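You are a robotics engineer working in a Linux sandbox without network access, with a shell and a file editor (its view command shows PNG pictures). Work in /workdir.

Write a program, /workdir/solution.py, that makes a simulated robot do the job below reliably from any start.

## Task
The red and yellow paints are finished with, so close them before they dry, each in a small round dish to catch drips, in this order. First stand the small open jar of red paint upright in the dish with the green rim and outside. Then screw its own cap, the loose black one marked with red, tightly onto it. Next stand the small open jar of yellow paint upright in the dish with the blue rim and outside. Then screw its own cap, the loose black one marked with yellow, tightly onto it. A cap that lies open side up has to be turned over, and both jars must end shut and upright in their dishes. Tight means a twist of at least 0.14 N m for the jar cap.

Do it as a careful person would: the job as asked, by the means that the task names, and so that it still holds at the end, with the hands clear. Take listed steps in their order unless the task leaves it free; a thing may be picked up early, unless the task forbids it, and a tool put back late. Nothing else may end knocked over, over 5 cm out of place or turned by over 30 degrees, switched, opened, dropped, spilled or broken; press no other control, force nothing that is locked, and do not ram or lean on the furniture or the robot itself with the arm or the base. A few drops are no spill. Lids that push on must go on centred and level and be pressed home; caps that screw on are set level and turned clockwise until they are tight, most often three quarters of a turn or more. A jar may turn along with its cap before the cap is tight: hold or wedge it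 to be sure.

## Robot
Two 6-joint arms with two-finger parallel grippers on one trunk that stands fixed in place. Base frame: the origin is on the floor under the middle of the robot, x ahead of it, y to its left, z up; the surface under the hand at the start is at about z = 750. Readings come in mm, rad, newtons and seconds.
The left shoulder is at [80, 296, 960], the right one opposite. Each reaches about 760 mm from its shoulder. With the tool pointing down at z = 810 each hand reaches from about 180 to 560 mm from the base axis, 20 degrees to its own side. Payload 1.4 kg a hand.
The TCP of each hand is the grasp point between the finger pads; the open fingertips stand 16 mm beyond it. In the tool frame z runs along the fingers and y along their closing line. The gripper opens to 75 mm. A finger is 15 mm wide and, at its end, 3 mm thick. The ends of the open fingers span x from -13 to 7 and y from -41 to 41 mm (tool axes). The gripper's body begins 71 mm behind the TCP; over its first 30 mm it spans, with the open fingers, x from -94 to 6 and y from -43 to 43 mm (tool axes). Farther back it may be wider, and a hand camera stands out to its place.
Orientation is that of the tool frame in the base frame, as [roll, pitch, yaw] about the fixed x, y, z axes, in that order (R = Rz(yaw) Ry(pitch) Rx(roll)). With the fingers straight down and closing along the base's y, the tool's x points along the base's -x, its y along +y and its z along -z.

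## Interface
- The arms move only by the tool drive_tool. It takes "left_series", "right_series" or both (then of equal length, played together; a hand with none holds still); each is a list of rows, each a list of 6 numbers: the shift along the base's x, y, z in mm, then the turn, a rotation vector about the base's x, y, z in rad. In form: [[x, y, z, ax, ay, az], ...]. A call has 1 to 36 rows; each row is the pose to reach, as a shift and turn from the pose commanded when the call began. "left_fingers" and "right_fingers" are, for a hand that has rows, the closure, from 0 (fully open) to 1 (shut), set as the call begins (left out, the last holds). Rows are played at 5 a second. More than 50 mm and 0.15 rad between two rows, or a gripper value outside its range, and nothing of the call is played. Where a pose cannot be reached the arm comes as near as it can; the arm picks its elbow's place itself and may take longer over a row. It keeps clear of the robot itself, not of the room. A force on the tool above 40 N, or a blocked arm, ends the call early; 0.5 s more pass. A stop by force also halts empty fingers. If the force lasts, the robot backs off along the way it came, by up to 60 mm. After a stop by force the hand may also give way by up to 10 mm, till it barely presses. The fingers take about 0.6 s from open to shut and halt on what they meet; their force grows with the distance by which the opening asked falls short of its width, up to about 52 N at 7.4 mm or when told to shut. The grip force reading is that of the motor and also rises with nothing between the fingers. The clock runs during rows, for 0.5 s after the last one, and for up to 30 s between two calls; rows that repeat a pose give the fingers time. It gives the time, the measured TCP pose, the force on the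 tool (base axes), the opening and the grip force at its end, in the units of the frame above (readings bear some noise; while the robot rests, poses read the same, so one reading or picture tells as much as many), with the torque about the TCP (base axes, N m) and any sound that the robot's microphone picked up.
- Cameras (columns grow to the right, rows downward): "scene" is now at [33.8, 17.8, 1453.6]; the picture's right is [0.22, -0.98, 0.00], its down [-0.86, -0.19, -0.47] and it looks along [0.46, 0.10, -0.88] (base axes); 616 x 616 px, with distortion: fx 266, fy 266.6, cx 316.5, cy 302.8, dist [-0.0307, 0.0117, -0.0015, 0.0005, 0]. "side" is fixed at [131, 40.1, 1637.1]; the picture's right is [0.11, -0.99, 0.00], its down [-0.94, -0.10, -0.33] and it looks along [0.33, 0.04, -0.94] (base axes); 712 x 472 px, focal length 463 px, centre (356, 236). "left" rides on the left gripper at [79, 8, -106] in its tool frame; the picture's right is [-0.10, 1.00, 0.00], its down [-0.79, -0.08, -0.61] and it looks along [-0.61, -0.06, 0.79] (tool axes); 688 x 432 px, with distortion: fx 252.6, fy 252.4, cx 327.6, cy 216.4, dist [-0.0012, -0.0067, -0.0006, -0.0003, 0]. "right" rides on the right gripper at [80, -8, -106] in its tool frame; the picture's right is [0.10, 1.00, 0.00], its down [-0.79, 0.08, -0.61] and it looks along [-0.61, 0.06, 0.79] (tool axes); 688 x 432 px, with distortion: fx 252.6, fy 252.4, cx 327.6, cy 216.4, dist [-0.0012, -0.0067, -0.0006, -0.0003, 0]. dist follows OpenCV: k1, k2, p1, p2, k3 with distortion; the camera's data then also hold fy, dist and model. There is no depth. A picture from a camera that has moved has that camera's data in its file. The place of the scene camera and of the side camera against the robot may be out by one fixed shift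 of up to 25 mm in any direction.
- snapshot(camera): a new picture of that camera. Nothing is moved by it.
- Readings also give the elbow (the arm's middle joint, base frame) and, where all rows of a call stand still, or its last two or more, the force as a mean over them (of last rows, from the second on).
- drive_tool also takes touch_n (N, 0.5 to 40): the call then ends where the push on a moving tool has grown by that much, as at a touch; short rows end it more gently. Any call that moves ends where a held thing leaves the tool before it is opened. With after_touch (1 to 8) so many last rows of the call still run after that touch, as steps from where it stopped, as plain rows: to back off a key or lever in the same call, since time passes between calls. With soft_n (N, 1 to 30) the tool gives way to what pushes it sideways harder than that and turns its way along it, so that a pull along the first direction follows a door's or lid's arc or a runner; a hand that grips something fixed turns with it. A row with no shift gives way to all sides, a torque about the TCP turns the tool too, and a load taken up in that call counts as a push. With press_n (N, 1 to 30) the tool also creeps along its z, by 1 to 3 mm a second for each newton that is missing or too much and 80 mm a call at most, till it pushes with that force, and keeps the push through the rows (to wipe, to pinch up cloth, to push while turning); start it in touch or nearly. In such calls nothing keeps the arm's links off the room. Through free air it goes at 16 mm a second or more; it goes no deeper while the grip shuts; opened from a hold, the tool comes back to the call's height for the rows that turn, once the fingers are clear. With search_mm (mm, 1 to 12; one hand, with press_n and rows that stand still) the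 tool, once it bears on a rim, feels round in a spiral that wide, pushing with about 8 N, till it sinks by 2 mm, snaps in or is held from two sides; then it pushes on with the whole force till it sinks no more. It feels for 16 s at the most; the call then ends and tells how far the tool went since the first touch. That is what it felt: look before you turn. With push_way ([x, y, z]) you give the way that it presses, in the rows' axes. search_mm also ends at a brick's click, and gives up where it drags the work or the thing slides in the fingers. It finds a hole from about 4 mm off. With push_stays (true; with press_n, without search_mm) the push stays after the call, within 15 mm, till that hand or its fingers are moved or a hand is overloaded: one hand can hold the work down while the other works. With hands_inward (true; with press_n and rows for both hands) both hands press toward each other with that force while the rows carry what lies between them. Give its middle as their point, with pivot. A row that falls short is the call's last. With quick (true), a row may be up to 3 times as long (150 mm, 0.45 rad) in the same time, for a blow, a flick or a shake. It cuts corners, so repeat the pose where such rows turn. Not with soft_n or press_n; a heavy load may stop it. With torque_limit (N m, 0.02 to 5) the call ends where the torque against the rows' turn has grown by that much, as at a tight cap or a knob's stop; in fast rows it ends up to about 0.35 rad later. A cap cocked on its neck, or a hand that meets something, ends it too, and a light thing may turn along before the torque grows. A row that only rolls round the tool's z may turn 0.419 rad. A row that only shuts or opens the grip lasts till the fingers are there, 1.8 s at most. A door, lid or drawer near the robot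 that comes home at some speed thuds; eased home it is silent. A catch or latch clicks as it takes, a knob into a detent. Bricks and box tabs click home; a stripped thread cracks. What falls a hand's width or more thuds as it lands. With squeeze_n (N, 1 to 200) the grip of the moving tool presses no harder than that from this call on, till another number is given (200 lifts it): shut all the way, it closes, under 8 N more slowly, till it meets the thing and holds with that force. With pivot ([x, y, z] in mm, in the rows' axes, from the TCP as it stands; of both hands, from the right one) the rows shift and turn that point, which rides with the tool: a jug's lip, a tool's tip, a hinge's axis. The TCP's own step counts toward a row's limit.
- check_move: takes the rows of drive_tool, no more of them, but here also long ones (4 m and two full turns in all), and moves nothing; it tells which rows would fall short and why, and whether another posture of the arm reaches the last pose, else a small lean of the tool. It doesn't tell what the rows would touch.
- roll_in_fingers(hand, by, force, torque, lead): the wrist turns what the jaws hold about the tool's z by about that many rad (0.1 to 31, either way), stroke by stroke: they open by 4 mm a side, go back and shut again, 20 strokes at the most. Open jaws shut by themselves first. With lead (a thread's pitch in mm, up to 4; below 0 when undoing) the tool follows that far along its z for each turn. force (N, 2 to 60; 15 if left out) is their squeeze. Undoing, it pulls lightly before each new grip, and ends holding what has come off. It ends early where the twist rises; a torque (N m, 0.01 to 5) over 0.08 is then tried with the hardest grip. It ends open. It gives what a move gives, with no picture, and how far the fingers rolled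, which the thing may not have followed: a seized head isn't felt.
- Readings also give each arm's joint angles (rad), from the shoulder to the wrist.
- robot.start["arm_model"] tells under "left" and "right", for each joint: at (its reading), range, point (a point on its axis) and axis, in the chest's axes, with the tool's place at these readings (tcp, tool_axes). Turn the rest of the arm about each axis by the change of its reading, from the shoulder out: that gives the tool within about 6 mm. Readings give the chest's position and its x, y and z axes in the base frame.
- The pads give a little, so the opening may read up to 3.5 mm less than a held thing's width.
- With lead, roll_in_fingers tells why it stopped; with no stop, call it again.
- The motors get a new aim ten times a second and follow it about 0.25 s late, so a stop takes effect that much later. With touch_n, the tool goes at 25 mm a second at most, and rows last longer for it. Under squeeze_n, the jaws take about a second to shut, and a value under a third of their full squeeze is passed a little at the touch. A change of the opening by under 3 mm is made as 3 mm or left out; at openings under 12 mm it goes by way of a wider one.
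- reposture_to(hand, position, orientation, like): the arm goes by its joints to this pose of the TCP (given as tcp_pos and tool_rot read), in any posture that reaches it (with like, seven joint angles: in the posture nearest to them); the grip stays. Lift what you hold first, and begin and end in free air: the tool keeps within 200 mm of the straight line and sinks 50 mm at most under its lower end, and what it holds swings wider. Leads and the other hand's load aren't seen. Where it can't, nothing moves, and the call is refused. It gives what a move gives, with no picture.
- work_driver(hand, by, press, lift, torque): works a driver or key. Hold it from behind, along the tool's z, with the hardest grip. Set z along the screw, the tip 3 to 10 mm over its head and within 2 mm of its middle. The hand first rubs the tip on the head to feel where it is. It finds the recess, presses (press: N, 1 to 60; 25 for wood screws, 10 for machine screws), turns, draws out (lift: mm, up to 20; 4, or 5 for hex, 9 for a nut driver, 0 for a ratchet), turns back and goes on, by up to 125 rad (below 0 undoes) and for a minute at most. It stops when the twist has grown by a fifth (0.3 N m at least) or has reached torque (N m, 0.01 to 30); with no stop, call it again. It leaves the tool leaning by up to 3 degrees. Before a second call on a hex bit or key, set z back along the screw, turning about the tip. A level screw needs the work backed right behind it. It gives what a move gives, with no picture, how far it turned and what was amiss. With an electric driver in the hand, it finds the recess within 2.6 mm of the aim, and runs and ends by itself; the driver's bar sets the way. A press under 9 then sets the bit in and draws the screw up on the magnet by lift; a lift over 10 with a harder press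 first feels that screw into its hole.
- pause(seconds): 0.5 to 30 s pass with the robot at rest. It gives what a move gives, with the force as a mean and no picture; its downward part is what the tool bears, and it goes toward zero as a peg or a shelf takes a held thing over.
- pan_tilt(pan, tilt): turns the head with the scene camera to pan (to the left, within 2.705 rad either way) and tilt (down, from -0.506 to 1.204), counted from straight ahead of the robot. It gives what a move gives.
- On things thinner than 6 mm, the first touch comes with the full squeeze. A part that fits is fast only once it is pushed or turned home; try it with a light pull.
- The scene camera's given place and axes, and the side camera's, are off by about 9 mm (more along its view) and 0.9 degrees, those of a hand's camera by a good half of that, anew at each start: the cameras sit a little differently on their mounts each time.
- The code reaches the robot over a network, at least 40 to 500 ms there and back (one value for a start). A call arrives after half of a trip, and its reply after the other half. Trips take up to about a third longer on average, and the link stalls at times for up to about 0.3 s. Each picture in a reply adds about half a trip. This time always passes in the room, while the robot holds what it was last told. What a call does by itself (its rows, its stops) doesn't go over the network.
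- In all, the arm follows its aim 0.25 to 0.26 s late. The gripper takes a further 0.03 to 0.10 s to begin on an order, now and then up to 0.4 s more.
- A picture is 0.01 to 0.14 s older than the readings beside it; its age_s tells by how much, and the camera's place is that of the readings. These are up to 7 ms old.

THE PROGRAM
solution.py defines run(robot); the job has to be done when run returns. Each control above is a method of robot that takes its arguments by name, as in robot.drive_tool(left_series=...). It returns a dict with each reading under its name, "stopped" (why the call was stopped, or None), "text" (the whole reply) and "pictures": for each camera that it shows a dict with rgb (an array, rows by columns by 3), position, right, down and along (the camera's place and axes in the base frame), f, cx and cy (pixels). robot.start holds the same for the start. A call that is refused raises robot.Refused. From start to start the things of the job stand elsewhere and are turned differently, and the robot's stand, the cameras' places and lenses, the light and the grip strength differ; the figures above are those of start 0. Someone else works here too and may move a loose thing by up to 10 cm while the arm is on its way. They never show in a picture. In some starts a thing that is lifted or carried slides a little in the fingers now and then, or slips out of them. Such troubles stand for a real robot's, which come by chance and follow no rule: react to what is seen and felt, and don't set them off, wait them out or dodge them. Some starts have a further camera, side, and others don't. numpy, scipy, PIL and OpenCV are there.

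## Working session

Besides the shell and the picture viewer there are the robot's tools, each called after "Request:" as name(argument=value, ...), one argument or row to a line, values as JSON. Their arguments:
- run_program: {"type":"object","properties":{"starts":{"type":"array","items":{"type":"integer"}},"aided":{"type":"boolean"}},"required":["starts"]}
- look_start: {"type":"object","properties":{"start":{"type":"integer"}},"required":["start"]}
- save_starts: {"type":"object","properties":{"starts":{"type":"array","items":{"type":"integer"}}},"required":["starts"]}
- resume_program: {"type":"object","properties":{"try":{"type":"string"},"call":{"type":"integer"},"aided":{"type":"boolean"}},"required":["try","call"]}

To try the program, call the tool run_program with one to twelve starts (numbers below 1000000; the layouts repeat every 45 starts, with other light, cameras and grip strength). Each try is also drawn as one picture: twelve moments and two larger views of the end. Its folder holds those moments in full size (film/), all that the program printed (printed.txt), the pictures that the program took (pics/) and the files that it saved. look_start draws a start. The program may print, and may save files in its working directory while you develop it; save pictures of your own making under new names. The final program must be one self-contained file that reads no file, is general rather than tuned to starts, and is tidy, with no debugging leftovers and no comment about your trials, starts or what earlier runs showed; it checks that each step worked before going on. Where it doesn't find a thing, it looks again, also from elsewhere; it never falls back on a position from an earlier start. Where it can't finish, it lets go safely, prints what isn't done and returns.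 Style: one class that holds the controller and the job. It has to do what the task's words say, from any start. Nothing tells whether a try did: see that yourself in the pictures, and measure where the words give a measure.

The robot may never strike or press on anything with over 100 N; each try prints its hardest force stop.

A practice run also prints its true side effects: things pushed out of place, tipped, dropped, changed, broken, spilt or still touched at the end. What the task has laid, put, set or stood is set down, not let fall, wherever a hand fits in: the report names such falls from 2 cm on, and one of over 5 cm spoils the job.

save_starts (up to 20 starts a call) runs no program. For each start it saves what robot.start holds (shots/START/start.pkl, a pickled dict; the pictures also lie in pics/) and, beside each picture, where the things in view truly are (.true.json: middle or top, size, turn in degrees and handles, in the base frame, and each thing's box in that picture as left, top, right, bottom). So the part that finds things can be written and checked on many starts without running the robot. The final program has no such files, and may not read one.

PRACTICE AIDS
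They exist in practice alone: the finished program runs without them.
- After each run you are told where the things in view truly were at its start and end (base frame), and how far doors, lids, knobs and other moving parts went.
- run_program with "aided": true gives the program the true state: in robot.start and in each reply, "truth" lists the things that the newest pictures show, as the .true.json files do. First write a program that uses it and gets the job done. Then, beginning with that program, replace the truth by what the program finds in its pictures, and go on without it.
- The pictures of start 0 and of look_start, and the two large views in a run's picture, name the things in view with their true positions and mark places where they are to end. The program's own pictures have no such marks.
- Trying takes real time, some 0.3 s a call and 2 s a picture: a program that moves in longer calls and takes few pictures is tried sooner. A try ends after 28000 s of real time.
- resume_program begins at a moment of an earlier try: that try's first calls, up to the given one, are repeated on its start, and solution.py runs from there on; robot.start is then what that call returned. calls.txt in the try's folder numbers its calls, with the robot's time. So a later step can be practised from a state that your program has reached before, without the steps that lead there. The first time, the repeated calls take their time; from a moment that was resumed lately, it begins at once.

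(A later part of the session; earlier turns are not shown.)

```bash
cd /workdir && cat src/d_hold.py
```

```text
    # ------------------------------------------------------------ picking up and setting down

    def room(self, hand, p, R, width, posts):
        """How far the hand keeps from the posts and the table, with more asked of its far parts."""
        body = self.hand_points(hand, width)
        points, far = p + body @ R.T, np.linalg.norm(body - GRIP, axis=1)
        posts = posts[np.linalg.norm(posts[:, :2] - p[:2], axis=1) < 260]
        gaps = np.minimum(clearance(points, posts), np.where(far > 45, points[:, 2] - TABLE, np.inf))
        return (gaps - 0.05 * np.maximum(far - 30, 0)).min()

    def best_heading(self, hand, kind, foot, lean, posts):
        """The merit of the best heading for holding a thing that stands there, and that heading."""
        straight, options = self.heading_to(hand, foot), []
        for aside in np.radians(np.arange(-90, 91, 5)):
            p, R = grip_pose(foot, straight + aside, lean, TIP_HEIGHT[kind])
            room = min(self.room(hand, p, R, AJAR, posts), self.room(hand, p, R, 30, posts) + 3, 8)
            options.append((room - 2 * abs(aside), straight + aside, p, R))
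        best = (-np.inf, straight)
        for merit, heading, p, R in sorted(options, key=lambda option: -option[0])[:24]:
            if merit > best[0]:
                spare = self.posture(hand, p, R)[1]
                if spare > 0 and self.posture(hand, p + HOVER * UP, R)[1] > 0:
                    best = max(best, (merit - 20 * max(0.2 - spare, 0), heading))
        return best

    def plan_grip(self, name, hands, leans, goal=None):
        """The hand, heading and lean for taking a thing and, if there is a goal, for bringing it there."""
        plans = []
        for hand in hands:
            for lean in np.radians(leans):
                merit, heading = self.best_heading(hand, name[0], self.things[name], lean, self.posts(name))
                if goal and np.isfinite(merit):
                    foot = self.things[goal] + DISH_FLOOR * UP
                    merit = min(merit, self.best_heading(hand, name[0], foot, lean, self.posts(name, goal))[0])
                plans.append((merit - 3 * lean, hand, heading, lean))
        merit, *plan = max(plans)
        if merit < -12:
            raise Setback(f"no hand can get at the {name[1]} {name[0]}")
        return plan

    def parked(self, hand):
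        return np.linalg.norm(self.pose(hand)[0] - np.array(PARK[:3]) * [1, SIDE[hand], 1]) < 30

    def clear_way(self, hand):
        """Park the other arm."""
        for other in SIDE:
            if other != hand and not self.parked(other):
                self.go_to(other, PARK)

    def refind(self, view, name, reach=12):
        """Bring a thing's place up to date from a near view."""
        foot = self.find_near(view, *name, self.things[name], reach)
        if foot is None:
            raise Setback(f"the {name[1]} {name[0]} is not where it was")
        self.things[name] = foot
        return foot

    def hover(self, name, hand, heading, lean):
        """Bring the open hand over a thing and find that exactly; returns the view."""
        self.clear_way(hand)
        p, R = grip_pose(self.things[name], heading, lean, TIP_HEIGHT[name[0]])
        self.travel(hand, p + HOVER * UP, R)
        self.grip(hand, AJAR)
        view = self.look(hand)
        self.refind(view, name)
        return view

    def pick(self, name, hand, heading, lean):
        """From over a thing, go down and grip it."""
        tip = TIP_HEIGHT[name[0]]
        p, R = grip_pose(self.things[name], heading, lean, tip)
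        self.move(hand, p + (SIZES[name[0]][1] - tip + 14) * UP, R, speed=12, within=2.0)
        foot = self.refind(self.look(hand), name)
        self.move(hand, *grip_pose(foot, heading, lean, tip), speed=12, within=1.5)
        self.seize(hand, name, foot, UP, lean)
        del self.things[name]

    def seize(self, hand, name, foot, axis, lean):
        """Shut the fingers on a thing with this foot and axis; they centre it between them."""
        width = self.grip(hand, 0)
        if not 26 < width < 34.5:
            raise Setback(f"the fingers shut to {width} mm on the {name[1]} {name[0]}")
        p, R = self.pose(hand)
        self.arms[hand].load = SimpleNamespace(name=name, foot=(foot - p) @ R * [1, 0, 1],
                                               axis=unit(axis @ R * [1, 0, 1]), lean=lean, width=width)

    def check_hold(self, hand):
        arm = self.arms[hand]
        if arm.width < arm.load.width - 6:
            name, arm.load = arm.load.name, None
            raise Setback(f"the {name[1]} {name[0]} slipped out of the fingers")

    def load_foot(self, hand):
        p, R = self.pose(hand)
        return p + R @ self.arms[hand].load.foot

    def bring(self, hand, foot, R=None, **how):
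        """Move straight so that the held thing's foot comes to this place."""
        R = self.pose(hand)[1] if R is None else R
        self.move(hand, foot - R @ self.arms[hand].load.foot, R, **how)
        self.check_hold(hand)

    def lower(self, hand, foot, R):
        """Lower the held thing onto this place till it is borne, which is sooner if it has slid in the fingers."""
        load = self.arms[hand].load
        self.bring(hand, foot + 22 * UP, R, speed=10, within=1.5)
        for height in np.arange(18, -15, -3):
            self.follow(hand, self.line(hand, foot + height * UP - R @ load.foot, R, 4), free=False)
            self.check_hold(hand)
            if self.load_foot(hand)[2] > foot[2] + height + 4:
                break
        if not -9 < self.load_foot(hand)[2] - foot[2] < 19:
            raise Setback(f"the {load.name[1]} {load.name[0]} is not borne where it was to stand")

    def let_go(self, hand):
        """Open the fingers and draw them back: upwards near the table, else along their length."""
        arm = self.arms[hand]
        self.send(hand, [arm.joints] * 2)
        self.grip(hand, AJAR)
        arm.load = None
        p, R = self.pose(hand)
        self.move(hand, p + HOVER * (UP if p[2] < TABLE + 75 else -R[:, 2]), R, speed=15)

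    def stand(self, hand, foot, R):
        """Stand the held thing on this place, let go and see that it is there; returns the view."""
        name = self.arms[hand].load.name
        self.lower(hand, foot, R)
        self.things[name] = np.r_[self.load_foot(hand)[:2], foot[2]]
        self.let_go(hand)
        view = self.look(hand)
        self.refind(view, name)
        return view

    def raise_load(self, hand):
        """Lift the held thing straight up till it clears all on the table."""
        foot = self.load_foot(hand)
        if foot[2] < TABLE + HOVER - 5:
            self.bring(hand, np.r_[foot[:2], TABLE + HOVER], speed=12)

    def set_down(self, hand):
        """Stand the held thing on bare table, where both hands can get at it; returns a view of it."""
        load = self.arms[hand].load
        self.raise_load(hand)
        self.clear_way(hand)
        reach = np.array([np.linalg.norm((self.bare - arm.points[0])[:, :2], axis=1) for arm in self.arms.values()])
        merit = (4 * np.minimum(clearance(self.bare, self.posts()), 60) - 2 * np.maximum(reach - 440, 0).sum(0)
                 - 0.2 * np.linalg.norm(self.bare - self.load_foot(hand), axis=1))
        for _ in range(8 if len(merit) else 0):
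            spot = self.bare[merit.argmax()]
            merit[np.linalg.norm(self.bare - spot, axis=1) < 35] = -np.inf
            room, heading = self.best_heading(hand, load.name[0], spot, load.lean, self.posts())
            if room < 0:
                continue
            R = tool_turn(heading, load.lean)
            if load.name[0] == "cap":
                self.travel(hand, spot + HOVER * UP - R @ load.foot, R)
            self.bring(hand, spot + HOVER * UP, R, speed=18)
            if bareness([self.look(hand)], spot[None])[0] > 0.5:
                return self.stand(hand, spot, R)
        raise Setback(f"there is no bare place for the {load.name[1]} {load.name[0]}")

    def stands_in(self, jar, dish):
        return np.linalg.norm(self.things[jar] - self.things[dish] - DISH_FLOOR * UP) < 22

    def stand_in_dish(self, jar, dish):
        """Carry a jar to its dish; by way of a bare place if no one grip suits both ends."""
        try:
            hand, heading, lean = self.plan_grip(jar, SIDE, JAR_LEANS, dish)
        except Setback:
            plan = self.plan_grip(jar, SIDE, JAR_LEANS)
            self.hover(jar, *plan)
            self.pick(jar, *plan)
            self.set_down(plan[0])
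            hand, heading, lean = self.plan_grip(jar, SIDE, JAR_LEANS, dish)
        self.hover(jar, hand, heading, lean)
        self.pick(jar, hand, heading, lean)
        self.raise_load(hand)
        floor = self.things[dish] + DISH_FLOOR * UP
        R = tool_turn(self.best_heading(hand, "jar", floor, lean, self.posts(dish))[1], lean)
        self.bring(hand, self.things[dish] + HOVER * UP, R, speed=18)
        floor = self.refind(self.look(hand), dish) + DISH_FLOOR * UP
        self.stand(hand, floor, R)
        if not self.stands_in(jar, dish):
            raise Setback(f"the {jar[1]} jar does not stand in its dish")

    # ------------------------------------------------------------ turning a cap over

    def hand_over(self, giver):
        """Pass the held cap to the other hand, which takes it from its closed side; returns that hand."""
        taker, side, load = "left" if giver == "right" else "right", SIDE[giver], self.arms[giver].load
        place = np.array([440.0, 30.0 * side, TABLE + 100])
        facing = unit(np.array([0.25, 0.95 * side, -0.17]))
        across = -unit(np.cross(facing, UP))
        give = np.c_[np.cross(across, -facing), across, -facing] @ turn([0, -load.lean, 0])
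        take = np.c_[side * across, np.cross(facing, side * across), facing]
        self.raise_load(giver)
        self.travel(giver, place - give @ load.foot, give, "give")
        self.bring(giver, place, give, within=2.0)
        self.look(giver)
        self.grip(taker, AJAR + 6)
        self.travel(taker, place - 70 * facing, take, "take")
        for gap in (45, 25, 6):
            self.move(taker, self.load_foot(giver) - gap * facing, take, speed=10, within=2.0)
            self.look(taker)
        self.check_hold(giver)
        self.seize(taker, load.name, self.load_foot(giver) + CAP_H * facing, -facing, 0.0)
        self.let_go(giver)
        self.check_hold(taker)
        return taker

    def ready_cap(self, cap, user, user_lean):
        """See to it that a cap lies closed side up where this hand can take it with this lean."""
        hand, heading, lean = self.plan_grip(cap, SIDE, CAP_LEANS)
        closed_side_up = shows_label(self.hover(cap, hand, heading, lean), self.things[cap])
        if closed_side_up and self.best_heading(user, "cap", self.things[cap], user_lean, self.posts(cap))[0] > 0:
            return
        self.pick(cap, hand, heading, lean)
        view = self.set_down(hand if closed_side_up else self.hand_over(hand))
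        if not shows_label(view, self.things[cap]):
            raise Setback(f"the {cap[1]} cap lies open side up")
```

```bash
cd /workdir && cat src/e_screw.py src/f_job.py src/dev.py t14.py main.py mk.sh
```

```text
    # ------------------------------------------------------------ screwing a cap on

    def plan_screwing(self, jar, dish):
        """The hand and lean for screwing on a jar's cap, and the headings of a stroke and for hooking the cap on."""
        foot, posts, plans = self.things[jar] + CAP_HOME * UP, self.posts(jar, dish, ("cap", jar[1])), []

        def suits(hand, heading, lean, rise, width):
            p, R = grip_pose(foot + rise * UP, heading, lean, TIP_HEIGHT["cap"])
            return self.posture(hand, p, R)[1] > 0.08 and self.room(hand, p, R, width, posts) > 3

        for lean in np.radians((0, 10, 20, 30)):
            for hand in SIDE:
                first, hooks = None, []
                for heading in self.heading_to(hand, foot) + np.radians(np.arange(80, -81, -10)):
                    if not suits(hand, heading, lean, 0, AJAR):
                        first, hooks = None, []
                        continue
                    first = heading if first is None else first
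                    if suits(hand, heading, lean, 64, 30) and suits(hand, heading, lean + np.radians(HOOK[0][0]), 9, 30):
                        hooks = hooks + [heading]
                    if hooks and first - heading > 0.8:
                        reach = np.linalg.norm(foot - self.arms[hand].points[0])
                        plans.append(SimpleNamespace(hand=hand, lean=lean, first=first, last=heading, hooks=hooks,
                                                     merit=first - heading - 3.5 * lean - 0.001 * reach))
        if not plans:
            raise Setback(f"no hand can turn a cap on the {jar[1]} jar")
        return max(plans, key=lambda plan: plan.merit)

    def sight_cap(self, view):
        """Bring the held cap's place in the fingers up to date by its label; returns how far it has shifted."""
        own, load = self.tool_view(view), self.arms[view.camera].load
        top = load.foot + CAP_H * load.axis
        ways = [[0, 1, 0], np.cross([0, 1, 0], load.axis)]
        seen = fit_edges(own, top, *circle_edges(own, top, load.axis, [(LABEL_R, 0, 0, 354)]), ways, 4, -1)[0]
        load.foot = seen - CAP_H * load.axis
        return np.linalg.norm(seen - top)

    def hook_pose(self, plan, heading, neck, tilt, outside, under):
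        """The tool's pose for one stage of hooking the held cap onto a neck whose top is at this place."""
        R, ahead = tool_turn(heading, plan.lean + np.radians(tilt)), turn(heading * UP)[:, 0]
        foot = neck - (NECK_R + outside) * ahead - under * UP + R @ tool_turn(heading, plan.lean).T @ ahead * NECK_R
        return foot - R @ self.arms[plan.hand].load.foot, R

    def hook_on(self, jar, dish, plan, aside):
        """Hook the held cap's rim over the jar's neck at a tilt, aiming so far aside, and level it; True if it sank on."""
        hand, off_middle = plan.hand, (self.things[jar] - self.things[dish])[:2]
        heading = min(plan.hooks, key=lambda h: max(np.linalg.norm(off_middle + 8 * turn(h * UP)[:2, 0]), 9) - 0.2 * h)
        self.bring(hand, self.things[jar] + (JAR_H + 55) * UP, tool_turn(heading, plan.lean), speed=18, within=1.5)
        view = self.look(hand)
        if self.sight_cap(view) > 1.0:
            raise Setback(f"the {jar[1]} cap has slid in the fingers")
        neck = self.refind(view, jar) + JAR_H * UP + aside * turn(heading * UP)[:, 1]
        self.move(hand, *self.hook_pose(plan, heading, neck, *HOOK[0]), speed=12, within=1.2)
        self.note("above", neck)
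        stages = [stage for a, b in zip(HOOK, HOOK[1:]) for stage in np.linspace(a, b, 5)[1:]]
        self.follow(hand, self.path(hand, [self.hook_pose(plan, heading, neck, *stage) for stage in stages]), free=False)
        self.check_hold(hand)
        self.note("down", neck)
        self.things[jar][:2] = self.load_foot(hand)[:2]
        return 3.5 < neck[2] - self.load_foot(hand)[2] < 9

    def put_on(self, cap, jar, dish, plan):
        """Take the cap and set it level on the jar's neck."""
        hand = plan.hand
        heading = self.plan_grip(cap, [hand], [np.degrees(plan.lean)])[1]
        self.hover(cap, hand, heading, plan.lean)
        self.pick(cap, hand, heading, plan.lean)
        self.sight_cap(self.take(hand))
        self.raise_load(hand)
        for aside in (0, 0, 1.5, -1.5, 0, 2.5, -2.5):
            if self.hook_on(jar, dish, plan, aside):
                return
            self.bring(hand, self.load_foot(hand) + 15 * UP, speed=6)
        raise Setback(f"the {cap[1]} cap does not go onto its jar")

    def orbit(self, plan, start, end, shift=0.0):
        """The joints' path for turning the hand about the cap's upright axis, which shifts by so much meanwhile."""
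        foot, held, poses = self.load_foot(plan.hand), self.arms[plan.hand].load.foot, []
        for share in self.eased(12 * abs(end - start)):
            R = tool_turn(start + share * (end - start), plan.lean)
            poses.append((foot + share * shift - R @ held, R))
        return self.path(plan.hand, poses)

    def heading(self, hand):
        across = self.pose(hand)[1][:, 1]
        return np.arctan2(-across[0], across[1])

    def regrip(self, plan, heading, rim_height):
        """Open the fingers, turn back round the cap, whose rim is at this height, and grip it anew."""
        hand, arm = plan.hand, self.arms[plan.hand]
        self.follow(hand, [arm.joints] * 2, free=False)
        self.grip(hand, AJAR)
        self.follow(hand, self.orbit(plan, heading + wrap(self.heading(hand) - heading), heading))
        p, R = self.pose(hand)
        arm.load.foot = (np.r_[self.load_foot(hand)[:2], rim_height] - p) @ R
        self.sight_cap(self.take(hand))
        foot = self.load_foot(hand)
        self.move(hand, *grip_pose(foot, heading, plan.lean, TIP_HEIGHT["cap"] + 1), speed=10, within=1.0)
        self.seize(hand, arm.load.name, foot, UP, plan.lean)

    def stroke(self, plan, start, end, force, shift=0.0):
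        """Press on the held cap with this force and turn it clockwise; returns the twist that the wrist felt.

        The twist counts as none if the cap slid in the fingers, which might then have turned the jar itself.
        """
        hand, arm = plan.hand, self.arms[plan.hand]
        self.sight_cap(self.take(hand))
        self.note("before")
        path, still, push = self.orbit(plan, start, end, shift), [arm.joints] * 2, force
        if force > LIGHT_PUSH:
            self.follow(hand, still, push=0.75 * force, free=False)
            felt = max(self.reading[hand + "_contact_force"][2], 1)
            push = np.clip(0.75 * force ** 2 / felt, 0.9 * force, 1.1 * force)
            self.follow(hand, still, push=push, free=False)
            self.note("press %.1f %.1f" % (felt, push))
        self.follow(hand, path, push=push, free=False)
        trail = np.sign(path[-1][5] - path[0][5]) * (arm.aim - arm.joints)[5]
        twist = (trail - PLAY[5]) * STIFFNESS[5] / np.cos(plan.lean)
        self.note("turned twist %.3f" % twist)
        self.follow(hand, path[-1:] * 2, free=False)
        slid = self.sight_cap(self.take(hand)) > 1.5
        self.note("after")
        return 0.0 if slid else twist

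    def run_down(self, jar, dish, plan):
        """Turn the held cap by well over its thread's length, and draw the jar to the middle of its dish."""
        turned, start = 0.0, plan.first + wrap(self.heading(plan.hand) - plan.first)
        while turned < 7.0:
            if start < plan.last + 0.6:
                start = plan.first
                self.regrip(plan, start, self.things[jar][2] + max(CAP_HOME, CAP_LOOSE - 0.45 * turned))
            to_middle = np.clip(self.things[dish] - self.load_foot(plan.hand), -5, 5) * [1, 1, 0]
            self.stroke(plan, start, plan.last, LIGHT_PUSH, to_middle)
            turned, start = turned + start - plan.last, plan.last

    def tighten(self, jar, plan):
        """Make short strokes under a hard push till two of them have met with the twist that is asked."""
        middle, twists = (plan.first + plan.last) / 2, []
        while sum(twist > TIGHT for twist in twists) < 2:
            if len(twists) == 6:
                raise Setback(f"the {jar[1]} cap takes only {max(twists):.2f} N m")
            self.regrip(plan, middle + 0.39, self.things[jar][2] + CAP_HOME)
            twists.append(self.stroke(plan, middle + 0.39, middle - 0.39, HARD_PUSH))
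        return max(twists)

    def screw(self, cap, jar, dish, plan):
        """Turn the cap, which the hand holds on the jar, till it is tight; returns the twist."""
        hand = plan.hand
        try:
            self.run_down(jar, dish, plan)
            twist = self.tighten(jar, plan)
        finally:
            self.things[jar][:2] = self.load_foot(hand)[:2]
            self.things[cap] = self.things[jar] + CAP_HOME * UP
            self.let_go(hand)
        view = self.look(hand)
        self.things[jar] = self.refind(view, cap) - CAP_HOME * UP
        self.refind(view, dish)
        if not self.stands_in(jar, dish):
            raise Setback(f"the {jar[1]} jar does not stand in its dish")
        return twist

    # ------------------------------------------------------------ the job

    def close_paint(self, paint, colour):
        """Carry one paint from wherever it has got to, to standing tightly shut in its dish."""
        jar, cap, dish = ("jar", paint), ("cap", paint), ("dish", colour)
        for name in (jar, cap, dish):
            if name not in self.things:
                raise Setback(f"the {name[1]} {name[0]} is nowhere to be seen")
        if not self.stands_in(jar, dish):
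            self.stand_in_dish(jar, dish)
        plan = self.plan_screwing(jar, dish)
        if self.things[cap][2] > TABLE + CAP_HOME:
            self.hover(cap, plan.hand, plan.first, plan.lean)
            self.pick(cap, plan.hand, plan.first, plan.lean)
        else:
            self.ready_cap(cap, plan.hand, plan.lean)
            self.put_on(cap, jar, dish, plan)
        twist = self.screw(cap, jar, dish, plan)
        print(f"The {paint} paint stands in the {colour} dish, shut with about {twist:.2f} N m.")

    def free_hands(self):
        """Set down what the hands hold and draw them back from everything."""
        for arm in self.arms.values():
            if arm.load and arm.width < arm.load.width - 6:
                arm.load = None
        for hand in sorted(SIDE, key=lambda hand: bool(self.arms[hand].load)):
            if self.arms[hand].load:
                self.set_down(hand)
            elif self.pose(hand)[0][2] < TABLE + 130:
                self.let_go(hand)

    def work(self):
        waiting = list(PAINTS)
        for attempt in range(TRIES):
            try:
                if attempt:
                    self.free_hands()
                self.take_stock(self.survey(np.array([-12, 15, 10, 10, 0]) * ((attempt + 1) % 3 - 1)))
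                while waiting:
                    self.close_paint(*waiting[0])
                    del waiting[0]
                break
            except (Setback, self.robot.Refused) as setback:
                print(f"Setback: {setback}.")
                self.note("SETBACK " + str(setback))
        for paint, colour in waiting:
            print(f"Not done: the {paint} paint is not tightly shut in the {colour} dish.")
        for step in (self.free_hands, *(partial(self.go_to, hand, PARK) for hand in SIDE)):
            with suppress(Setback, self.robot.Refused):
                step()


import copy, pickle, time, traceback
np.set_printoptions(precision=2, suppress=True, linewidth=190)
class Count:
    def __init__(s,rb): s.rb=rb;s.n=0;s.start=rb.start;s.Refused=rb.Refused
    def __getattr__(s,k):
        def f(**a):
            s.n+=1;return getattr(s.rb,k)(**a)
        return f
class Dev(PaintCloser):
    def state(self): return {k:v for k,v in vars(self).items() if k not in('robot','logf','views','trk','reading','last','cps')}
    def checkpoint(self,tag):
        self.cps.append((self.robot.n,tag,pickle.dumps(self.state())));self.say('CP',len(self.cps)-1,'call',self.robot.n,tag)
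    def __init__(self, robot):
        self.logf=open('dev.txt','w'); self.views=[]; self.trk=[]; self.tag=''; self.cps=[]; robot=Count(robot)
        if 'BLOB' in globals():
            import base64,zlib
            vars(self).update(pickle.loads(zlib.decompress(base64.b64decode(BLOB))));self.robot=robot;self.reading=dict(robot.start);self.reading.setdefault('time',0)
            for a in self.arms.values(): vars(a).setdefault('strain',np.zeros(6))
        else: super().__init__(robot)
    def truth(self,near=None):
        T=self.last.get('truth') or [];out=[]
        for t in T:
            s=str(t)
            m=t['centre']
            if near is None or m is None or np.linalg.norm(np.array(m)[:2]-near[:2])<40: out.append('%s %s y%d t%d'%(t['name'][-4:],[int(x) for x in m],t['yaw'],t['tilt']))
        self.say('   TRUTH',' | '.join(out))
    def rel(self,hand,near):
        T=self.robot.snapshot(camera=hand).get('truth') or [];o={}
        for t in T:
            if np.linalg.norm(np.array(t['centre'])[:2]-near[:2])<35: o[t['name'][-3:]]=t
        if 'jar' in o and 'cap' in o:
            self.say('   TRUTH REL %d'%((o['cap']['yaw']-o['jar']['yaw']+180)%360-180),' '.join('%s %s y%d t%d'%(k,','.join(str(int(x)) for x in t['centre']),t['yaw'],t['tilt']) for k,t in sorted(o.items())))
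    def note(self,tag,ref=None):
        hs=[h for h in SIDE if self.arms[h].load]
        if not hs: return self.say(tag)
        h=hs[0];A=self.arms[h];r=self.reading;p,R=self.pose(h)
        self.say(' ',tag,self.load_foot(h)-(TABLE*UP if ref is None else ref),'hd %.1f'%np.degrees(self.heading(h)),'tilt',np.degrees((R@A.load.axis)[:2]).round(1),'F',r[h+'_contact_force'],'roll %d'%((A.aim-A.strain-A.joints)[5]*1000),A.width,self.reltxt() if tag in('before','after') else '')
    def reltxt(self):
        v=self.views[-1];o={}
        if not self.arms[v.camera].load: return ''
        near=self.load_foot(v.camera)
        for t in v.truth or []:
            if t['centre'] is not None and np.linalg.norm(np.array(t['centre'])[:2]-near[:2])<35: o[t['name'][-3:]]=t
        if 'jar' in o and 'cap' in o:
            v.rel=o['cap']['yaw']-o['jar']['yaw']
            return 'v%d REL %d '%(len(self.views)-1,(v.rel+180)%360-180)+' '.join('%s %s y%d t%d'%(k[0],','.join(str(int(x)) for x in t['centre']),t['yaw'],t['tilt']) for k,t in sorted(o.items()))
        return ''
    def say(self,*a):
        print('%6.1f'%self.reading['time'],*a,file=self.logf,flush=True)
    def take(self,camera):
        rb=self.robot
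        class W:
            def snapshot(s,camera):
                self.last=rb.snapshot(camera=camera);return self.last
        self.robot=W()
        try: v=super().take(camera)
        finally: self.robot=rb
        v.truth=self.last.get('truth'); self.pack(); self.views.append(v); v.tag=self.tag; v.time=self.reading['time']; v.prior=(v.p,v.R)
        if camera in SIDE: v.mount=self.arms[camera].mount; v.width=self.arms[camera].width; v.load=copy.deepcopy(self.arms[camera].load)
        return v
    def look(self,hand):
        v=super().look(hand)
        self.say('  look',len(self.views)-1,hand,'spots',len(v.rays),v.agree,'d',(v.p+130*v.R[:,2])-(v.prior[0]+130*v.prior[1][:,2]),np.degrees(turn_between(v.R,v.prior[1])))
        return v
    def send(self,hand,aims,**o):
        try: super().send(hand,aims,**o)
        finally:
            r=self.reading;a=self.arms[hand]
            self.trk.append(dict(t=r['time'],hand=hand,tag=self.tag,aim=a.aim.copy(),q=a.joints.copy(),pose=self.pose(hand),F=r[hand+'_contact_force'],T=r[hand+'_ft_torque'],w=a.width,gf=r[hand+'_gripper_force'],J=self.chain(hand,a.joints)[2]))
            extra=[l for l in r['text'].split('\n') if not l.startswith(('time','left','right','chest','head'))]
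            if extra: self.say('  TEXT',extra)
    def pack(self,all=False):
        for k,v in enumerate(self.views):
            if isinstance(v,dict) or (not all and (self.scene_pose is None or k>len(self.views)-14)): continue
            d=dict(vars(v)); d['rgb']=cv2.imencode('.png',np.round(v.rgb).astype(np.uint8))[1]; d['maps']=None; d['free']=np.packbits(v.free>0.5); self.views[k]=d
    def dump(self):
        self.pack(True)
        pickle.dump(dict(views=self.views,trk=self.trk,state=self.state(),cps=self.cps),open('dump.pkl','wb'))
def devrun(robot,f):
    d=Dev(robot)
    try: f(d)
    except Exception: d.say(traceback.format_exc()); print(traceback.format_exc()[-600:])
    finally: d.dump()
def wrapcall(n):
    def g(self,*a,**k):
        if n in('stand_in_dish','ready_cap','put_on','screw','hand_over','free_hands'): self.checkpoint(n)
        t=time.process_time();old=self.tag;self.tag=n
        try:
            r=getattr(PaintCloser,n)(self,*a,**k)
            self.say(n,[x for x in a if isinstance(x,(str,tuple,float,np.ndarray)) and np.size(x)<9],'->',r if not hasattr(r,'rgb') else '','cpu %.1f'%(time.process_time()-t))
            return r
        finally: self.tag=old
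    setattr(Dev,n,g)
for n in('plan_grip','refind','pick','lower','set_down','hand_over','plan_screwing','sight_cap','find_within','put_on','screw','stand_in_dish','ready_cap','free_hands'): wrapcall(n)
def run(robot):
    def f(d):
        d.take_stock(d.survey(np.zeros(5)));d.checkpoint('stock');d.say(d.things)
        d.say('TRUTH',[(t['name'],t['centre'],t['tilt']) for v in d.views[:1] for t in (v.truth if hasattr(v,'truth') else v['truth'])])
    devrun(robot,f)
def run(robot):
    devrun(robot,lambda d:d.work())
#!/bin/bash
cd /workdir; cat src/[a-f]_*.py src/dev.py $1 > solution.py; python3 -m py_compile solution.py
```

Request:
run_program(
  starts=[0,1,2,3,4,5,6,7,8,9],
  aided=true,
)

```text
start 0: the program ran to its end; ended at 64 s after 32 calls; force stops 0; side effects: none; picture: runs/032_start0/film.png
truly, at the start (base frame, mm): 
truly, at the end (base frame, mm): paint jar middle [587.0, -16.0, 768.0], turned -90.0 degrees; mixing dish middle [322.0, 179.0, 765.0], turned 91.0 degrees; paint jar middle [653.0, -14.0, 768.0], turned -90.0 degrees; mixing dish middle [336.0, -50.0, 765.0], turned 176.0 degrees; number block middle [545.0, 392.0, 767.0], turned -78.0 degrees; number block middle [549.0, 454.0, 767.0], turned -95.0 degrees; number block middle [549.0, 330.0, 767.0], turned -93.0 degrees; letter block middle [610.0, 460.0, 767.0], turned -83.0 degrees; letter block middle [614.0, 398.0, 767.0], turned -99.0 degrees; fine brush middle [601.0, -335.0, 759.0], turned 0.0 degrees; crayon middle [580.0, 255.0, 754.0], turned 3.0 degrees; letter block middle [610.0, 336.0, 767.0], turned -86.0 degrees; thick brush middle [601.0, -357.0, 761.0], turned 0.0 degrees; round brush middle [601.0, -313.0, 760.0], turned 0.0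 degrees

start 1: the program ran to its end; ended at 66 s after 32 calls; force stops 0; side effects: none; picture: runs/032_start1/film.png
truly, at the start (base frame, mm): 
truly, at the end (base frame, mm): paint jar middle [555.0, 0.0, 768.0], turned -72.0 degrees; mixing dish middle [406.0, 112.0, 765.0], turned 51.0 degrees; paint jar middle [653.0, -65.0, 768.0], turned -90.0 degrees; mixing dish middle [331.0, -142.0, 765.0], turned -130.0 degrees; number block middle [549.0, 404.0, 767.0], turned -95.0 degrees; number block middle [545.0, 342.0, 767.0], turned -78.0 degrees; number block middle [549.0, 280.0, 767.0], turned -93.0 degrees; letter block middle [610.0, 410.0, 767.0], turned -83.0 degrees; fine brush middle [601.0, -385.0, 759.0], turned 0.0 degrees; round brush middle [601.0, -363.0, 760.0], turned 0.0 degrees; thick brush middle [601.0, -407.0, 761.0], turned 0.0 degrees; letter block middle [614.0, 348.0, 767.0], turned -99.0 degrees

start 2: the program ran to its end; ended at 75 s after 32 calls; force stops 0; side effects: none; picture: runs/032_start2/film.png
truly, at the start (base frame, mm): 
truly, at the end (base frame, mm): paint jar middle [587.0, -66.0, 768.0], turned -90.0 degrees; mixing dish middle [392.0, 81.0, 765.0], turned -169.0 degrees; paint jar middle [653.0, -65.0, 768.0], turned -90.0 degrees; mixing dish middle [297.0, -137.0, 765.0], turned 115.0 degrees; number block middle [549.0, 404.0, 767.0], turned -95.0 degrees; number block middle [545.0, 342.0, 767.0], turned -78.0 degrees; number block middle [549.0, 280.0, 767.0], turned -93.0 degrees; fine brush middle [601.0, -385.0, 759.0], turned 0.0 degrees; letter block middle [610.0, 410.0, 767.0], turned -83.0 degrees; round brush middle [601.0, -363.0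, 760.0], turned 0.0 degrees; thick brush middle [601.0, -407.0, 761.0], turned 0.0 degrees; letter block middle [614.0, 348.0, 767.0], turned -99.0 degrees

start 3: the program ran to its end; ended at 63 s after 32 calls; force stops 0; side effects: none; picture: runs/032_start3/film.png
truly, at the start (base frame, mm): 
truly, at the end (base frame, mm): paint jar middle [537.0, -16.0, 768.0], turned -90.0 degrees; mixing dish middle [395.0, 91.0, 765.0], turned -127.0 degrees; paint jar middle [603.0, -15.0, 768.0], turned -90.0 degrees; mixing dish middle [348.0, -44.0, 765.0], turned -83.0 degrees; number block middle [495.0, 392.0, 767.0], turned -78.0 degrees; number block middle [499.0, 454.0, 767.0], turned -95.0 degrees; number block middle [499.0, 330.0, 767.0], turned -93.0 degrees; letter block middle [564.0, 398.0, 767.0], turned -99.0 degrees; letter block middle [560.0, 460.0, 767.0], turned -83.0 degrees; fine brush middle [551.0, -335.0, 759.0], turned 0.0 degrees; letter block middle [560.0, 336.0, 767.0], turned -86.0 degrees; thick brush middle [551.0, -357.0, 761.0], turned 0.0 degrees; crayon middle [530.0, 255.0, 754.0], turned 3.0 degrees; round brush middle [551.0, -313.0, 760.0], turned 0.0 degrees; crayon middle [536.0, 231.0, 754.0], turned -4.0 degrees; crayon middle [530.0, 207.0, 754.0], turned 2.0 degrees

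start 4: the program ran to its end; ended at 62 s after 32 calls; force stops 0; side effects: none; picture: runs/032_start4/film.png
truly, at the start (base frame, mm): 
truly, at the end (base frame, mm): paint jar middle [514.0, -65.0, 768.0], turned 170.0 degrees; mixing dish middle [270.0, 124.0, 765.0], turned -146.0 degrees; paint jar middle [603.0, -115.0, 768.0], turned -90.0 degrees; mixing dish middle [318.0, -197.0, 765.0], turned 131.0 degrees; number block middle [499.0, 354.0, 767.0], turned -95.0 degrees; number block middle [495.0, 292.0, 767.0], turned -78.0 degrees; number block middle [499.0, 230.0, 767.0], turned -93.0 degrees; letter block middle [560.0, 360.0, 767.0], turned -83.0 degrees; fine brush middle [551.0, -435.0, 759.0], turned 0.0 degrees; round brush middle [551.0, -413.0, 760.0], turned 0.0 degrees; thick brush middle [551.0, -457.0, 761.0], turned 0.0 degrees; letter block middle [564.0, 298.0, 767.0], turned -99.0 degrees; jar cap middle [519.0, -176.0, 783.0], turned -55.0 degrees; paint jar middle [519.0, -176.0, 768.0], turned -55.0 degrees; letter block middle [560.0, 236.0, 767.0], turned -86.0 degrees; brush rest middle [595.0, -435.0, 758.0], turned -90.0 degrees

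start 5: the program ran to its end; ended at 63 s after 32 calls; force stops 0; side effects: none; picture: runs/032_start5/film.png
truly, at the start (base frame, mm): 
truly, at the end (base frame, mm): paint jar middle [487.0, -66.0, 768.0], turned -90.0 degrees; mixing dish middle [276.0, 116.0, 765.0], turned 144.0 degrees; paint jar middle [553.0, -64.0, 768.0], turned -90.0 degrees; mixing dish middle [297.0, -120.0, 765.0], turned 170.0 degrees; number block middle [449.0, 404.0, 767.0], turned -95.0 degrees; number block middle [445.0, 342.0, 767.0], turned -78.0 degrees; number block middle [449.0, 280.0, 767.0], turned -93.0 degrees; letter block middle [510.0, 410.0, 767.0], turned -83.0 degrees; fine brush middle [501.0, -385.0, 759.0], turned 0.0 degrees; round brush middle [501.0, -363.0, 760.0], turned 0.0 degrees; thick brush middle [501.0, -407.0, 761.0], turned 0.0 degrees; letter block middle [514.0, 348.0, 767.0], turned -99.0 degrees; letter block middle [510.0, 286.0, 767.0], turned -86.0 degrees; brush rest middle [545.0, -385.0, 758.0], turned -90.0 degrees; crayon middle [480.0, 205.0, 754.0], turned 3.0 degrees; crayon middle [486.0, 181.0, 754.0], turned -4.0 degrees

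start 6: the program ran to its end; ended at 77 s after 32 calls; force stops 0; side effects: none; picture: runs/032_start6/film.png
truly, at the start (base frame, mm): 
truly, at the end (base frame, mm): paint jar middle [503.0, 38.0, 768.0], turned -119.0 degrees; mixing dish middle [311.0, 128.0, 765.0], turned 90.0 degrees; paint jar middle [603.0, -15.0, 768.0], turned -90.0 degrees; mixing dish middle [396.0, -66.0, 765.0], turned -160.0 degrees; number block middle [495.0, 392.0, 767.0], turned -78.0 degrees; number block middle [499.0, 454.0, 767.0], turned -95.0 degrees; number block middle [499.0, 330.0, 767.0], turned -93.0 degrees; letter block middle [564.0, 398.0, 767.0], turned -99.0 degrees; letter block middle [560.0, 336.0, 767.0], turned -86.0 degrees; letter block middle [560.0, 460.0, 767.0], turned -83.0 degrees; crayon middle [530.0, 255.0, 754.0], turned 3.0 degrees; fine brush middle [551.0, -335.0, 759.0], turned 0.0 degrees; thick brush middle [551.0, -357.0, 761.0], turned 0.0 degrees; round brush middle [551.0, -313.0, 760.0], turned 0.0 degrees; crayon middle [536.0, 231.0, 754.0], turned -4.0 degrees; crayon middle [530.0, 207.0, 754.0], turned 2.0 degrees

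start 7: the program ran to its end; ended at 65 s after 32 calls; force stops 0; side effects: none; picture: runs/032_start7/film.png
truly, at the start (base frame, mm): 
truly, at the end (base frame, mm): paint jar middle [558.0, -28.0, 768.0], turned 103.0 degrees; mixing dish middle [362.0, 134.0, 765.0], turned -73.0 degrees; paint jar middle [653.0, -65.0, 768.0], turned -90.0 degrees; mixing dish middle [379.0, -136.0, 765.0], turned 65.0 degrees; number block middle [549.0, 404.0, 767.0], turned -95.0 degrees; number block middle [545.0, 342.0, 767.0], turned -78.0 degrees; number block middle [549.0, 280.0, 767.0], turned -93.0 degrees; fine brush middle [601.0, -385.0, 759.0], turned 0.0 degrees; letter block middle [610.0, 410.0, 767.0], turned -83.0 degrees; round brush middle [601.0, -363.0, 760.0], turned 0.0 degrees; thick brush middle [601.0, -407.0, 761.0], turned 0.0 degrees; letter block middle [614.0, 348.0, 767.0], turned -99.0 degrees

start 8: the program ran to its end; ended at 64 s after 32 calls; force stops 0; side effects: none; picture: runs/032_start8/film.png
truly, at the start (base frame, mm): 
truly, at the end (base frame, mm): paint jar middle [587.0, -116.0, 768.0], turned -90.0 degrees; mixing dish middle [323.0, 89.0, 765.0], turned -66.0 degrees; paint jar middle [653.0, -115.0, 768.0], turned -90.0 degrees; mixing dish middle [318.0, -170.0, 765.0], turned -147.0 degrees; number block middle [549.0, 354.0, 767.0], turned -95.0 degrees; number block middle [545.0, 292.0, 767.0], turned -78.0 degrees; number block middle [549.0, 230.0, 767.0], turned -93.0 degrees; fine brush middle [601.0, -435.0, 759.0], turned 0.0 degrees; letter block middle [610.0, 360.0, 767.0], turned -83.0 degrees; round brush middle [601.0, -413.0, 760.0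], turned 0.0 degrees; thick brush middle [601.0, -457.0, 761.0], turned 0.0 degrees; jar cap middle [569.0, -176.0, 783.0], turned -55.0 degrees

start 9: the program ran to its end; ended at 64 s after 32 calls; force stops 0; side effects: none; picture: runs/032_start9/film.png
truly, at the start (base frame, mm): 
truly, at the end (base frame, mm): paint jar middle [571.0, -22.0, 768.0], turned 18.0 degrees; mixing dish middle [430.0, 89.0, 765.0], turned -3.0 degrees; paint jar middle [653.0, -65.0, 768.0], turned -90.0 degrees; mixing dish middle [417.0, -126.0, 765.0], turned -146.0 degrees; number block middle [549.0, 404.0, 767.0], turned -95.0 degrees; number block middle [545.0, 342.0, 767.0], turned -78.0 degrees; number block middle [549.0, 280.0, 767.0], turned -93.0 degrees; fine brush middle [601.0, -385.0, 759.0], turned 0.0 degrees; letter block middle [610.0, 410.0, 767.0], turned -83.0 degrees; round brush middle [601.0, -363.0, 760.0], turned 0.0 degrees; thick brush middle [601.0, -407.0, 761.0], turned 0.0 degrees; letter block middle [614.0, 348.0, 767.0], turned -99.0 degrees
```

Request:
run_program(
  starts=[10,11,12,13,14,15,16,17,18,19],
  aided=true,
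)

```text
start 10: the program ran to its end; ended at 61 s after 32 calls; force stops 0; side effects: none; picture: runs/033_start10/film.png
truly, at the start (base frame, mm): 
truly, at the end (base frame, mm): paint jar middle [537.0, -66.0, 768.0], turned -90.0 degrees; mixing dish middle [260.0, 142.0, 765.0], turned -162.0 degrees; paint jar middle [603.0, -65.0, 768.0], turned -90.0 degrees; mixing dish middle [400.0, -106.0, 765.0], turned 37.0 degrees; number block middle [499.0, 404.0, 767.0], turned -95.0 degrees; number block middle [495.0, 342.0, 767.0], turned -78.0 degrees; number block middle [499.0, 280.0, 767.0], turned -93.0 degrees; letter block middle [560.0, 410.0, 767.0], turned -83.0 degrees; fine brush middle [551.0, -385.0, 759.0], turned 0.0 degrees; round brush middle [551.0, -363.0, 760.0], turned 0.0 degrees; thick brush middle [551.0, -407.0, 761.0], turned 0.0 degrees; letter block middle [564.0, 348.0, 767.0], turned -99.0 degrees; letter block middle [560.0, 286.0, 767.0], turned -86.0 degrees; crayon middle [530.0, 205.0, 754.0], turned 3.0 degrees; brush rest middle [595.0, -385.0, 758.0], turned -90.0 degrees; crayon middle [536.0, 181.0, 754.0], turned -4.0 degrees

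start 11: the program ran to its end; ended at 75 s after 32 calls; force stops 0; side effects: none; picture: runs/033_start11/film.png
truly, at the start (base frame, mm): 
truly, at the end (base frame, mm): paint jar middle [537.0, -116.0, 768.0], turned -90.0 degrees; mixing dish middle [291.0, 45.0, 765.0], turned -43.0 degrees; paint jar middle [603.0, -115.0, 768.0], turned -90.0 degrees; mixing dish middle [252.0, -160.0, 765.0], turned -133.0 degrees; number block middle [499.0, 354.0, 767.0], turned -95.0 degrees; number block middle [495.0, 292.0, 767.0], turned -78.0 degrees; number block middle [499.0, 230.0, 767.0], turned -93.0 degrees; letter block middle [560.0, 360.0, 767.0], turned -83.0 degrees; fine brush middle [551.0, -435.0, 759.0], turned 0.0 degrees; round brush middle [551.0, -413.0, 760.0], turned 0.0 degrees; thick brush middle [551.0, -457.0, 761.0], turned 0.0 degrees; letter block middle [564.0, 298.0, 767.0], turned -99.0 degrees; jar cap middle [519.0, -176.0, 783.0], turned -55.0 degrees; paint jar middle [519.0, -176.0, 768.0], turned -55.0 degrees; letter block middle [560.0, 236.0, 767.0], turned -86.0 degrees; brush rest middle [595.0, -435.0, 758.0], turned -90.0 degrees

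start 12: the program ran to its end; ended at 70 s after 32 calls; force stops 0; side effects: none; picture: runs/033_start12/film.png
truly, at the start (base frame, mm): 
truly, at the end (base frame, mm): paint jar middle [566.0, -60.0, 768.0], turned 82.0 degrees; mixing dish middle [331.0, 69.0, 765.0], turned -130.0 degrees; paint jar middle [653.0, -115.0, 768.0], turned -90.0 degrees; mixing dish middle [402.0, -149.0, 765.0], turned 22.0 degrees; number block middle [549.0, 354.0, 767.0], turned -95.0 degrees; number block middle [545.0, 292.0, 767.0], turned -78.0 degrees; number block middle [549.0, 230.0, 767.0], turned -93.0 degrees; fine brush middle [601.0, -435.0, 759.0], turned 0.0 degrees; letter block middle [610.0, 360.0, 767.0], turned -83.0 degrees; round brush middle [601.0, -413.0, 760.0], turned 0.0 degrees; thick brush middle [601.0, -457.0, 761.0], turned 0.0 degrees

start 13: the program ran to its end; ended at 65 s after 32 calls; force stops 0; side effects: none; picture: runs/033_start13/film.png
truly, at the start (base frame, mm): 
truly, at the end (base frame, mm): paint jar middle [485.0, -14.0, 768.0], turned -89.0 degrees; mixing dish middle [385.0, 77.0, 765.0], turned -132.0 degrees; paint jar middle [603.0, -65.0, 768.0], turned -90.0 degrees; mixing dish middle [311.0, -164.0, 765.0], turned 158.0 degrees; number block middle [499.0, 404.0, 767.0], turned -95.0 degrees; number block middle [495.0, 342.0, 767.0], turned -78.0 degrees; number block middle [499.0, 280.0, 767.0], turned -93.0 degrees; letter block middle [560.0, 410.0, 767.0], turned -83.0 degrees; fine brush middle [551.0, -385.0, 759.0], turned 0.0 degrees; round brush middle [551.0, -363.0, 760.0], turned 0.0 degrees; letter block middle [564.0, 348.0, 767.0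], turned -99.0 degrees; thick brush middle [551.0, -407.0, 761.0], turned 0.0 degrees; letter block middle [560.0, 286.0, 767.0], turned -86.0 degrees; crayon middle [530.0, 205.0, 754.0], turned 3.0 degrees; brush rest middle [595.0, -385.0, 758.0], turned -90.0 degrees; crayon middle [536.0, 181.0, 754.0], turned -4.0 degrees

start 14: the program ran to its end; ended at 62 s after 32 calls; force stops 0; side effects: none; picture: runs/033_start14/film.png
truly, at the start (base frame, mm): 
truly, at the end (base frame, mm): paint jar middle [513.0, -17.0, 768.0], turned -26.0 degrees; mixing dish middle [369.0, 50.0, 765.0], turned 73.0 degrees; paint jar middle [603.0, -65.0, 768.0], turned -90.0 degrees; mixing dish middle [360.0, -139.0, 765.0], turned -37.0 degrees; number block middle [499.0, 404.0, 767.0], turned -95.0 degrees; number block middle [495.0, 342.0, 767.0], turned -78.0 degrees; number block middle [499.0, 280.0, 767.0], turned -93.0 degrees; letter block middle [560.0, 410.0, 767.0], turned -83.0 degrees; fine brush middle [551.0, -385.0, 759.0], turned 0.0 degrees; round brush middle [551.0, -363.0, 760.0], turned 0.0 degrees; letter block middle [564.0, 348.0, 767.0], turned -99.0 degrees; thick brush middle [551.0, -407.0, 761.0], turned 0.0 degrees; letter block middle [560.0, 286.0, 767.0], turned -86.0 degrees; crayon middle [530.0, 205.0, 754.0], turned 3.0 degrees; brush rest middle [595.0, -385.0, 758.0], turned -90.0 degrees; crayon middle [536.0, 181.0, 754.0], turned -4.0 degrees

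start 15: the program ran to its end; ended at 62 s after 32 calls; force stops 0; side effects: none; picture: runs/033_start15/film.png
truly, at the start (base frame, mm): 
truly, at the end (base frame, mm): paint jar middle [517.0, 24.0, 768.0], turned -111.0 degrees; mixing dish middle [326.0, 124.0, 765.0], turned 10.0 degrees; paint jar middle [603.0, -14.0, 768.0], turned -90.0 degrees; mixing dish middle [296.0, -70.0, 765.0], turned 30.0 degrees; number block middle [495.0, 392.0, 767.0], turned -78.0 degrees; number block middle [499.0, 454.0, 767.0], turned -95.0 degrees; number block middle [499.0, 330.0, 767.0], turned -93.0 degrees; letter block middle [564.0, 398.0, 767.0], turned -99.0 degrees; letter block middle [560.0, 336.0, 767.0], turned -86.0 degrees; letter block middle [560.0, 460.0, 767.0], turned -83.0 degrees; crayon middle [530.0, 255.0, 754.0], turned 3.0 degrees; fine brush middle [551.0, -335.0, 759.0], turned 0.0 degrees; thick brush middle [551.0, -357.0, 761.0], turned 0.0 degrees; round brush middle [551.0, -313.0, 760.0], turned 0.0 degrees; crayon middle [536.0, 231.0, 754.0], turned -4.0 degrees; crayon middle [530.0, 207.0, 754.0], turned 2.0 degrees

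start 16: the program ran to its end; ended at 65 s after 32 calls; force stops 0; side effects: none; picture: runs/033_start16/film.png
truly, at the start (base frame, mm): 
truly, at the end (base frame, mm): paint jar middle [537.0, -66.0, 768.0], turned -90.0 degrees; mixing dish middle [353.0, 89.0, 765.0], turned -102.0 degrees; paint jar middle [603.0, -65.0, 768.0], turned -90.0 degrees; mixing dish middle [350.0, -144.0, 765.0], turned 20.0 degrees; number block middle [499.0, 404.0, 767.0], turned -95.0 degrees; number block middle [495.0, 342.0, 767.0], turned -78.0 degrees; number block middle [499.0, 280.0, 767.0], turned -93.0 degrees; letter block middle [560.0, 410.0, 767.0], turned -83.0 degrees; fine brush middle [551.0, -385.0, 759.0], turned 0.0 degrees; letter block middle [564.0, 348.0, 767.0], turned -99.0 degrees; round brush middle [551.0, -363.0, 760.0], turned 0.0 degrees; thick brush middle [551.0, -407.0, 761.0], turned 0.0 degrees; letter block middle [560.0, 286.0, 767.0], turned -86.0 degrees; crayon middle [530.0, 205.0, 754.0], turned 3.0 degrees; brush rest middle [595.0, -385.0, 758.0], turned -90.0 degrees; crayon middle [536.0, 181.0, 754.0], turned -4.0 degrees

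start 17: the program ran to its end; ended at 71 s after 32 calls; force stops 0; side effects: none; picture: runs/033_start17/film.png
truly, at the start (base frame, mm): 
truly, at the end (base frame, mm): paint jar middle [522.0, -44.0, 768.0], turned 162.0 degrees; mixing dish middle [339.0, 120.0, 765.0], turned 6.0 degrees; paint jar middle [603.0, -65.0, 768.0], turned -90.0 degrees; mixing dish middle [314.0, -145.0, 765.0], turned 87.0 degrees; number block middle [499.0, 404.0, 767.0], turned -95.0 degrees; number block middle [495.0, 342.0, 767.0], turned -78.0 degrees; number block middle [499.0, 280.0, 767.0], turned -93.0 degrees; letter block middle [560.0, 410.0, 767.0], turned -83.0 degrees; fine brush middle [551.0, -385.0, 759.0], turned 0.0 degrees; round brush middle [551.0, -363.0, 760.0], turned 0.0 degrees; letter block middle [564.0, 348.0, 767.0], turned -99.0 degrees; thick brush middle [551.0, -407.0, 761.0], turned 0.0 degrees; letter block middle [560.0, 286.0, 767.0], turned -86.0 degrees; crayon middle [530.0, 205.0, 754.0], turned 3.0 degrees; brush rest middle [595.0, -385.0, 758.0], turned -90.0 degrees; crayon middle [536.0, 181.0, 754.0], turned -4.0 degrees

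start 18: the program ran to its end; ended at 65 s after 32 calls; force stops 0; side effects: none; picture: runs/033_start18/film.png
truly, at the start (base frame, mm): 
truly, at the end (base frame, mm): paint jar middle [537.0, -116.0, 768.0], turned -90.0 degrees; mixing dish middle [244.0, 87.0, 765.0], turned 166.0 degrees; paint jar middle [603.0, -115.0, 768.0], turned -90.0 degrees; mixing dish middle [397.0, -148.0, 765.0], turned 22.0 degrees; number block middle [499.0, 354.0, 767.0], turned -95.0 degrees; number block middle [495.0, 292.0, 767.0], turned -78.0 degrees; number block middle [499.0, 230.0, 767.0], turned -93.0 degrees; letter block middle [560.0, 360.0, 767.0], turned -83.0 degrees; fine brush middle [551.0, -435.0, 759.0], turned 0.0 degrees; round brush middle [551.0, -413.0, 760.0], turned 0.0 degrees; thick brush middle [551.0, -457.0, 761.0], turned 0.0 degrees; letter block middle [564.0, 298.0, 767.0], turned -99.0 degrees; jar cap middle [519.0, -176.0, 783.0], turned -55.0 degrees; paint jar middle [519.0, -176.0, 768.0], turned -55.0 degrees; letter block middle [560.0, 236.0, 767.0], turned -86.0 degrees; brush rest middle [595.0, -435.0, 758.0], turned -90.0 degrees

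start 19: the program ran to its end; ended at 70 s after 32 calls; force stops 0; side effects: none; picture: runs/033_start19/film.png
truly, at the start (base frame, mm): 
truly, at the end (base frame, mm): paint jar middle [566.0, -36.0, 768.0], turned -94.0 degrees; mixing dish middle [447.0, 66.0, 765.0], turned 18.0 degrees; paint jar middle [653.0, -65.0, 768.0], turned -90.0 degrees; mixing dish middle [467.0, -113.0, 765.0], turned 144.0 degrees; number block middle [549.0, 404.0, 767.0], turned -95.0 degrees; number block middle [545.0, 342.0, 767.0], turned -78.0 degrees; number block middle [549.0, 280.0, 767.0], turned -93.0 degrees; letter block middle [610.0, 410.0, 767.0], turned -83.0 degrees; fine brush middle [601.0, -385.0, 759.0], turned 0.0 degrees; round brush middle [601.0, -363.0, 760.0], turned 0.0 degrees; letter block middle [614.0, 348.0, 767.0], turned -99.0 degrees; thick brush middle [601.0, -407.0, 761.0], turned 0.0 degrees
```

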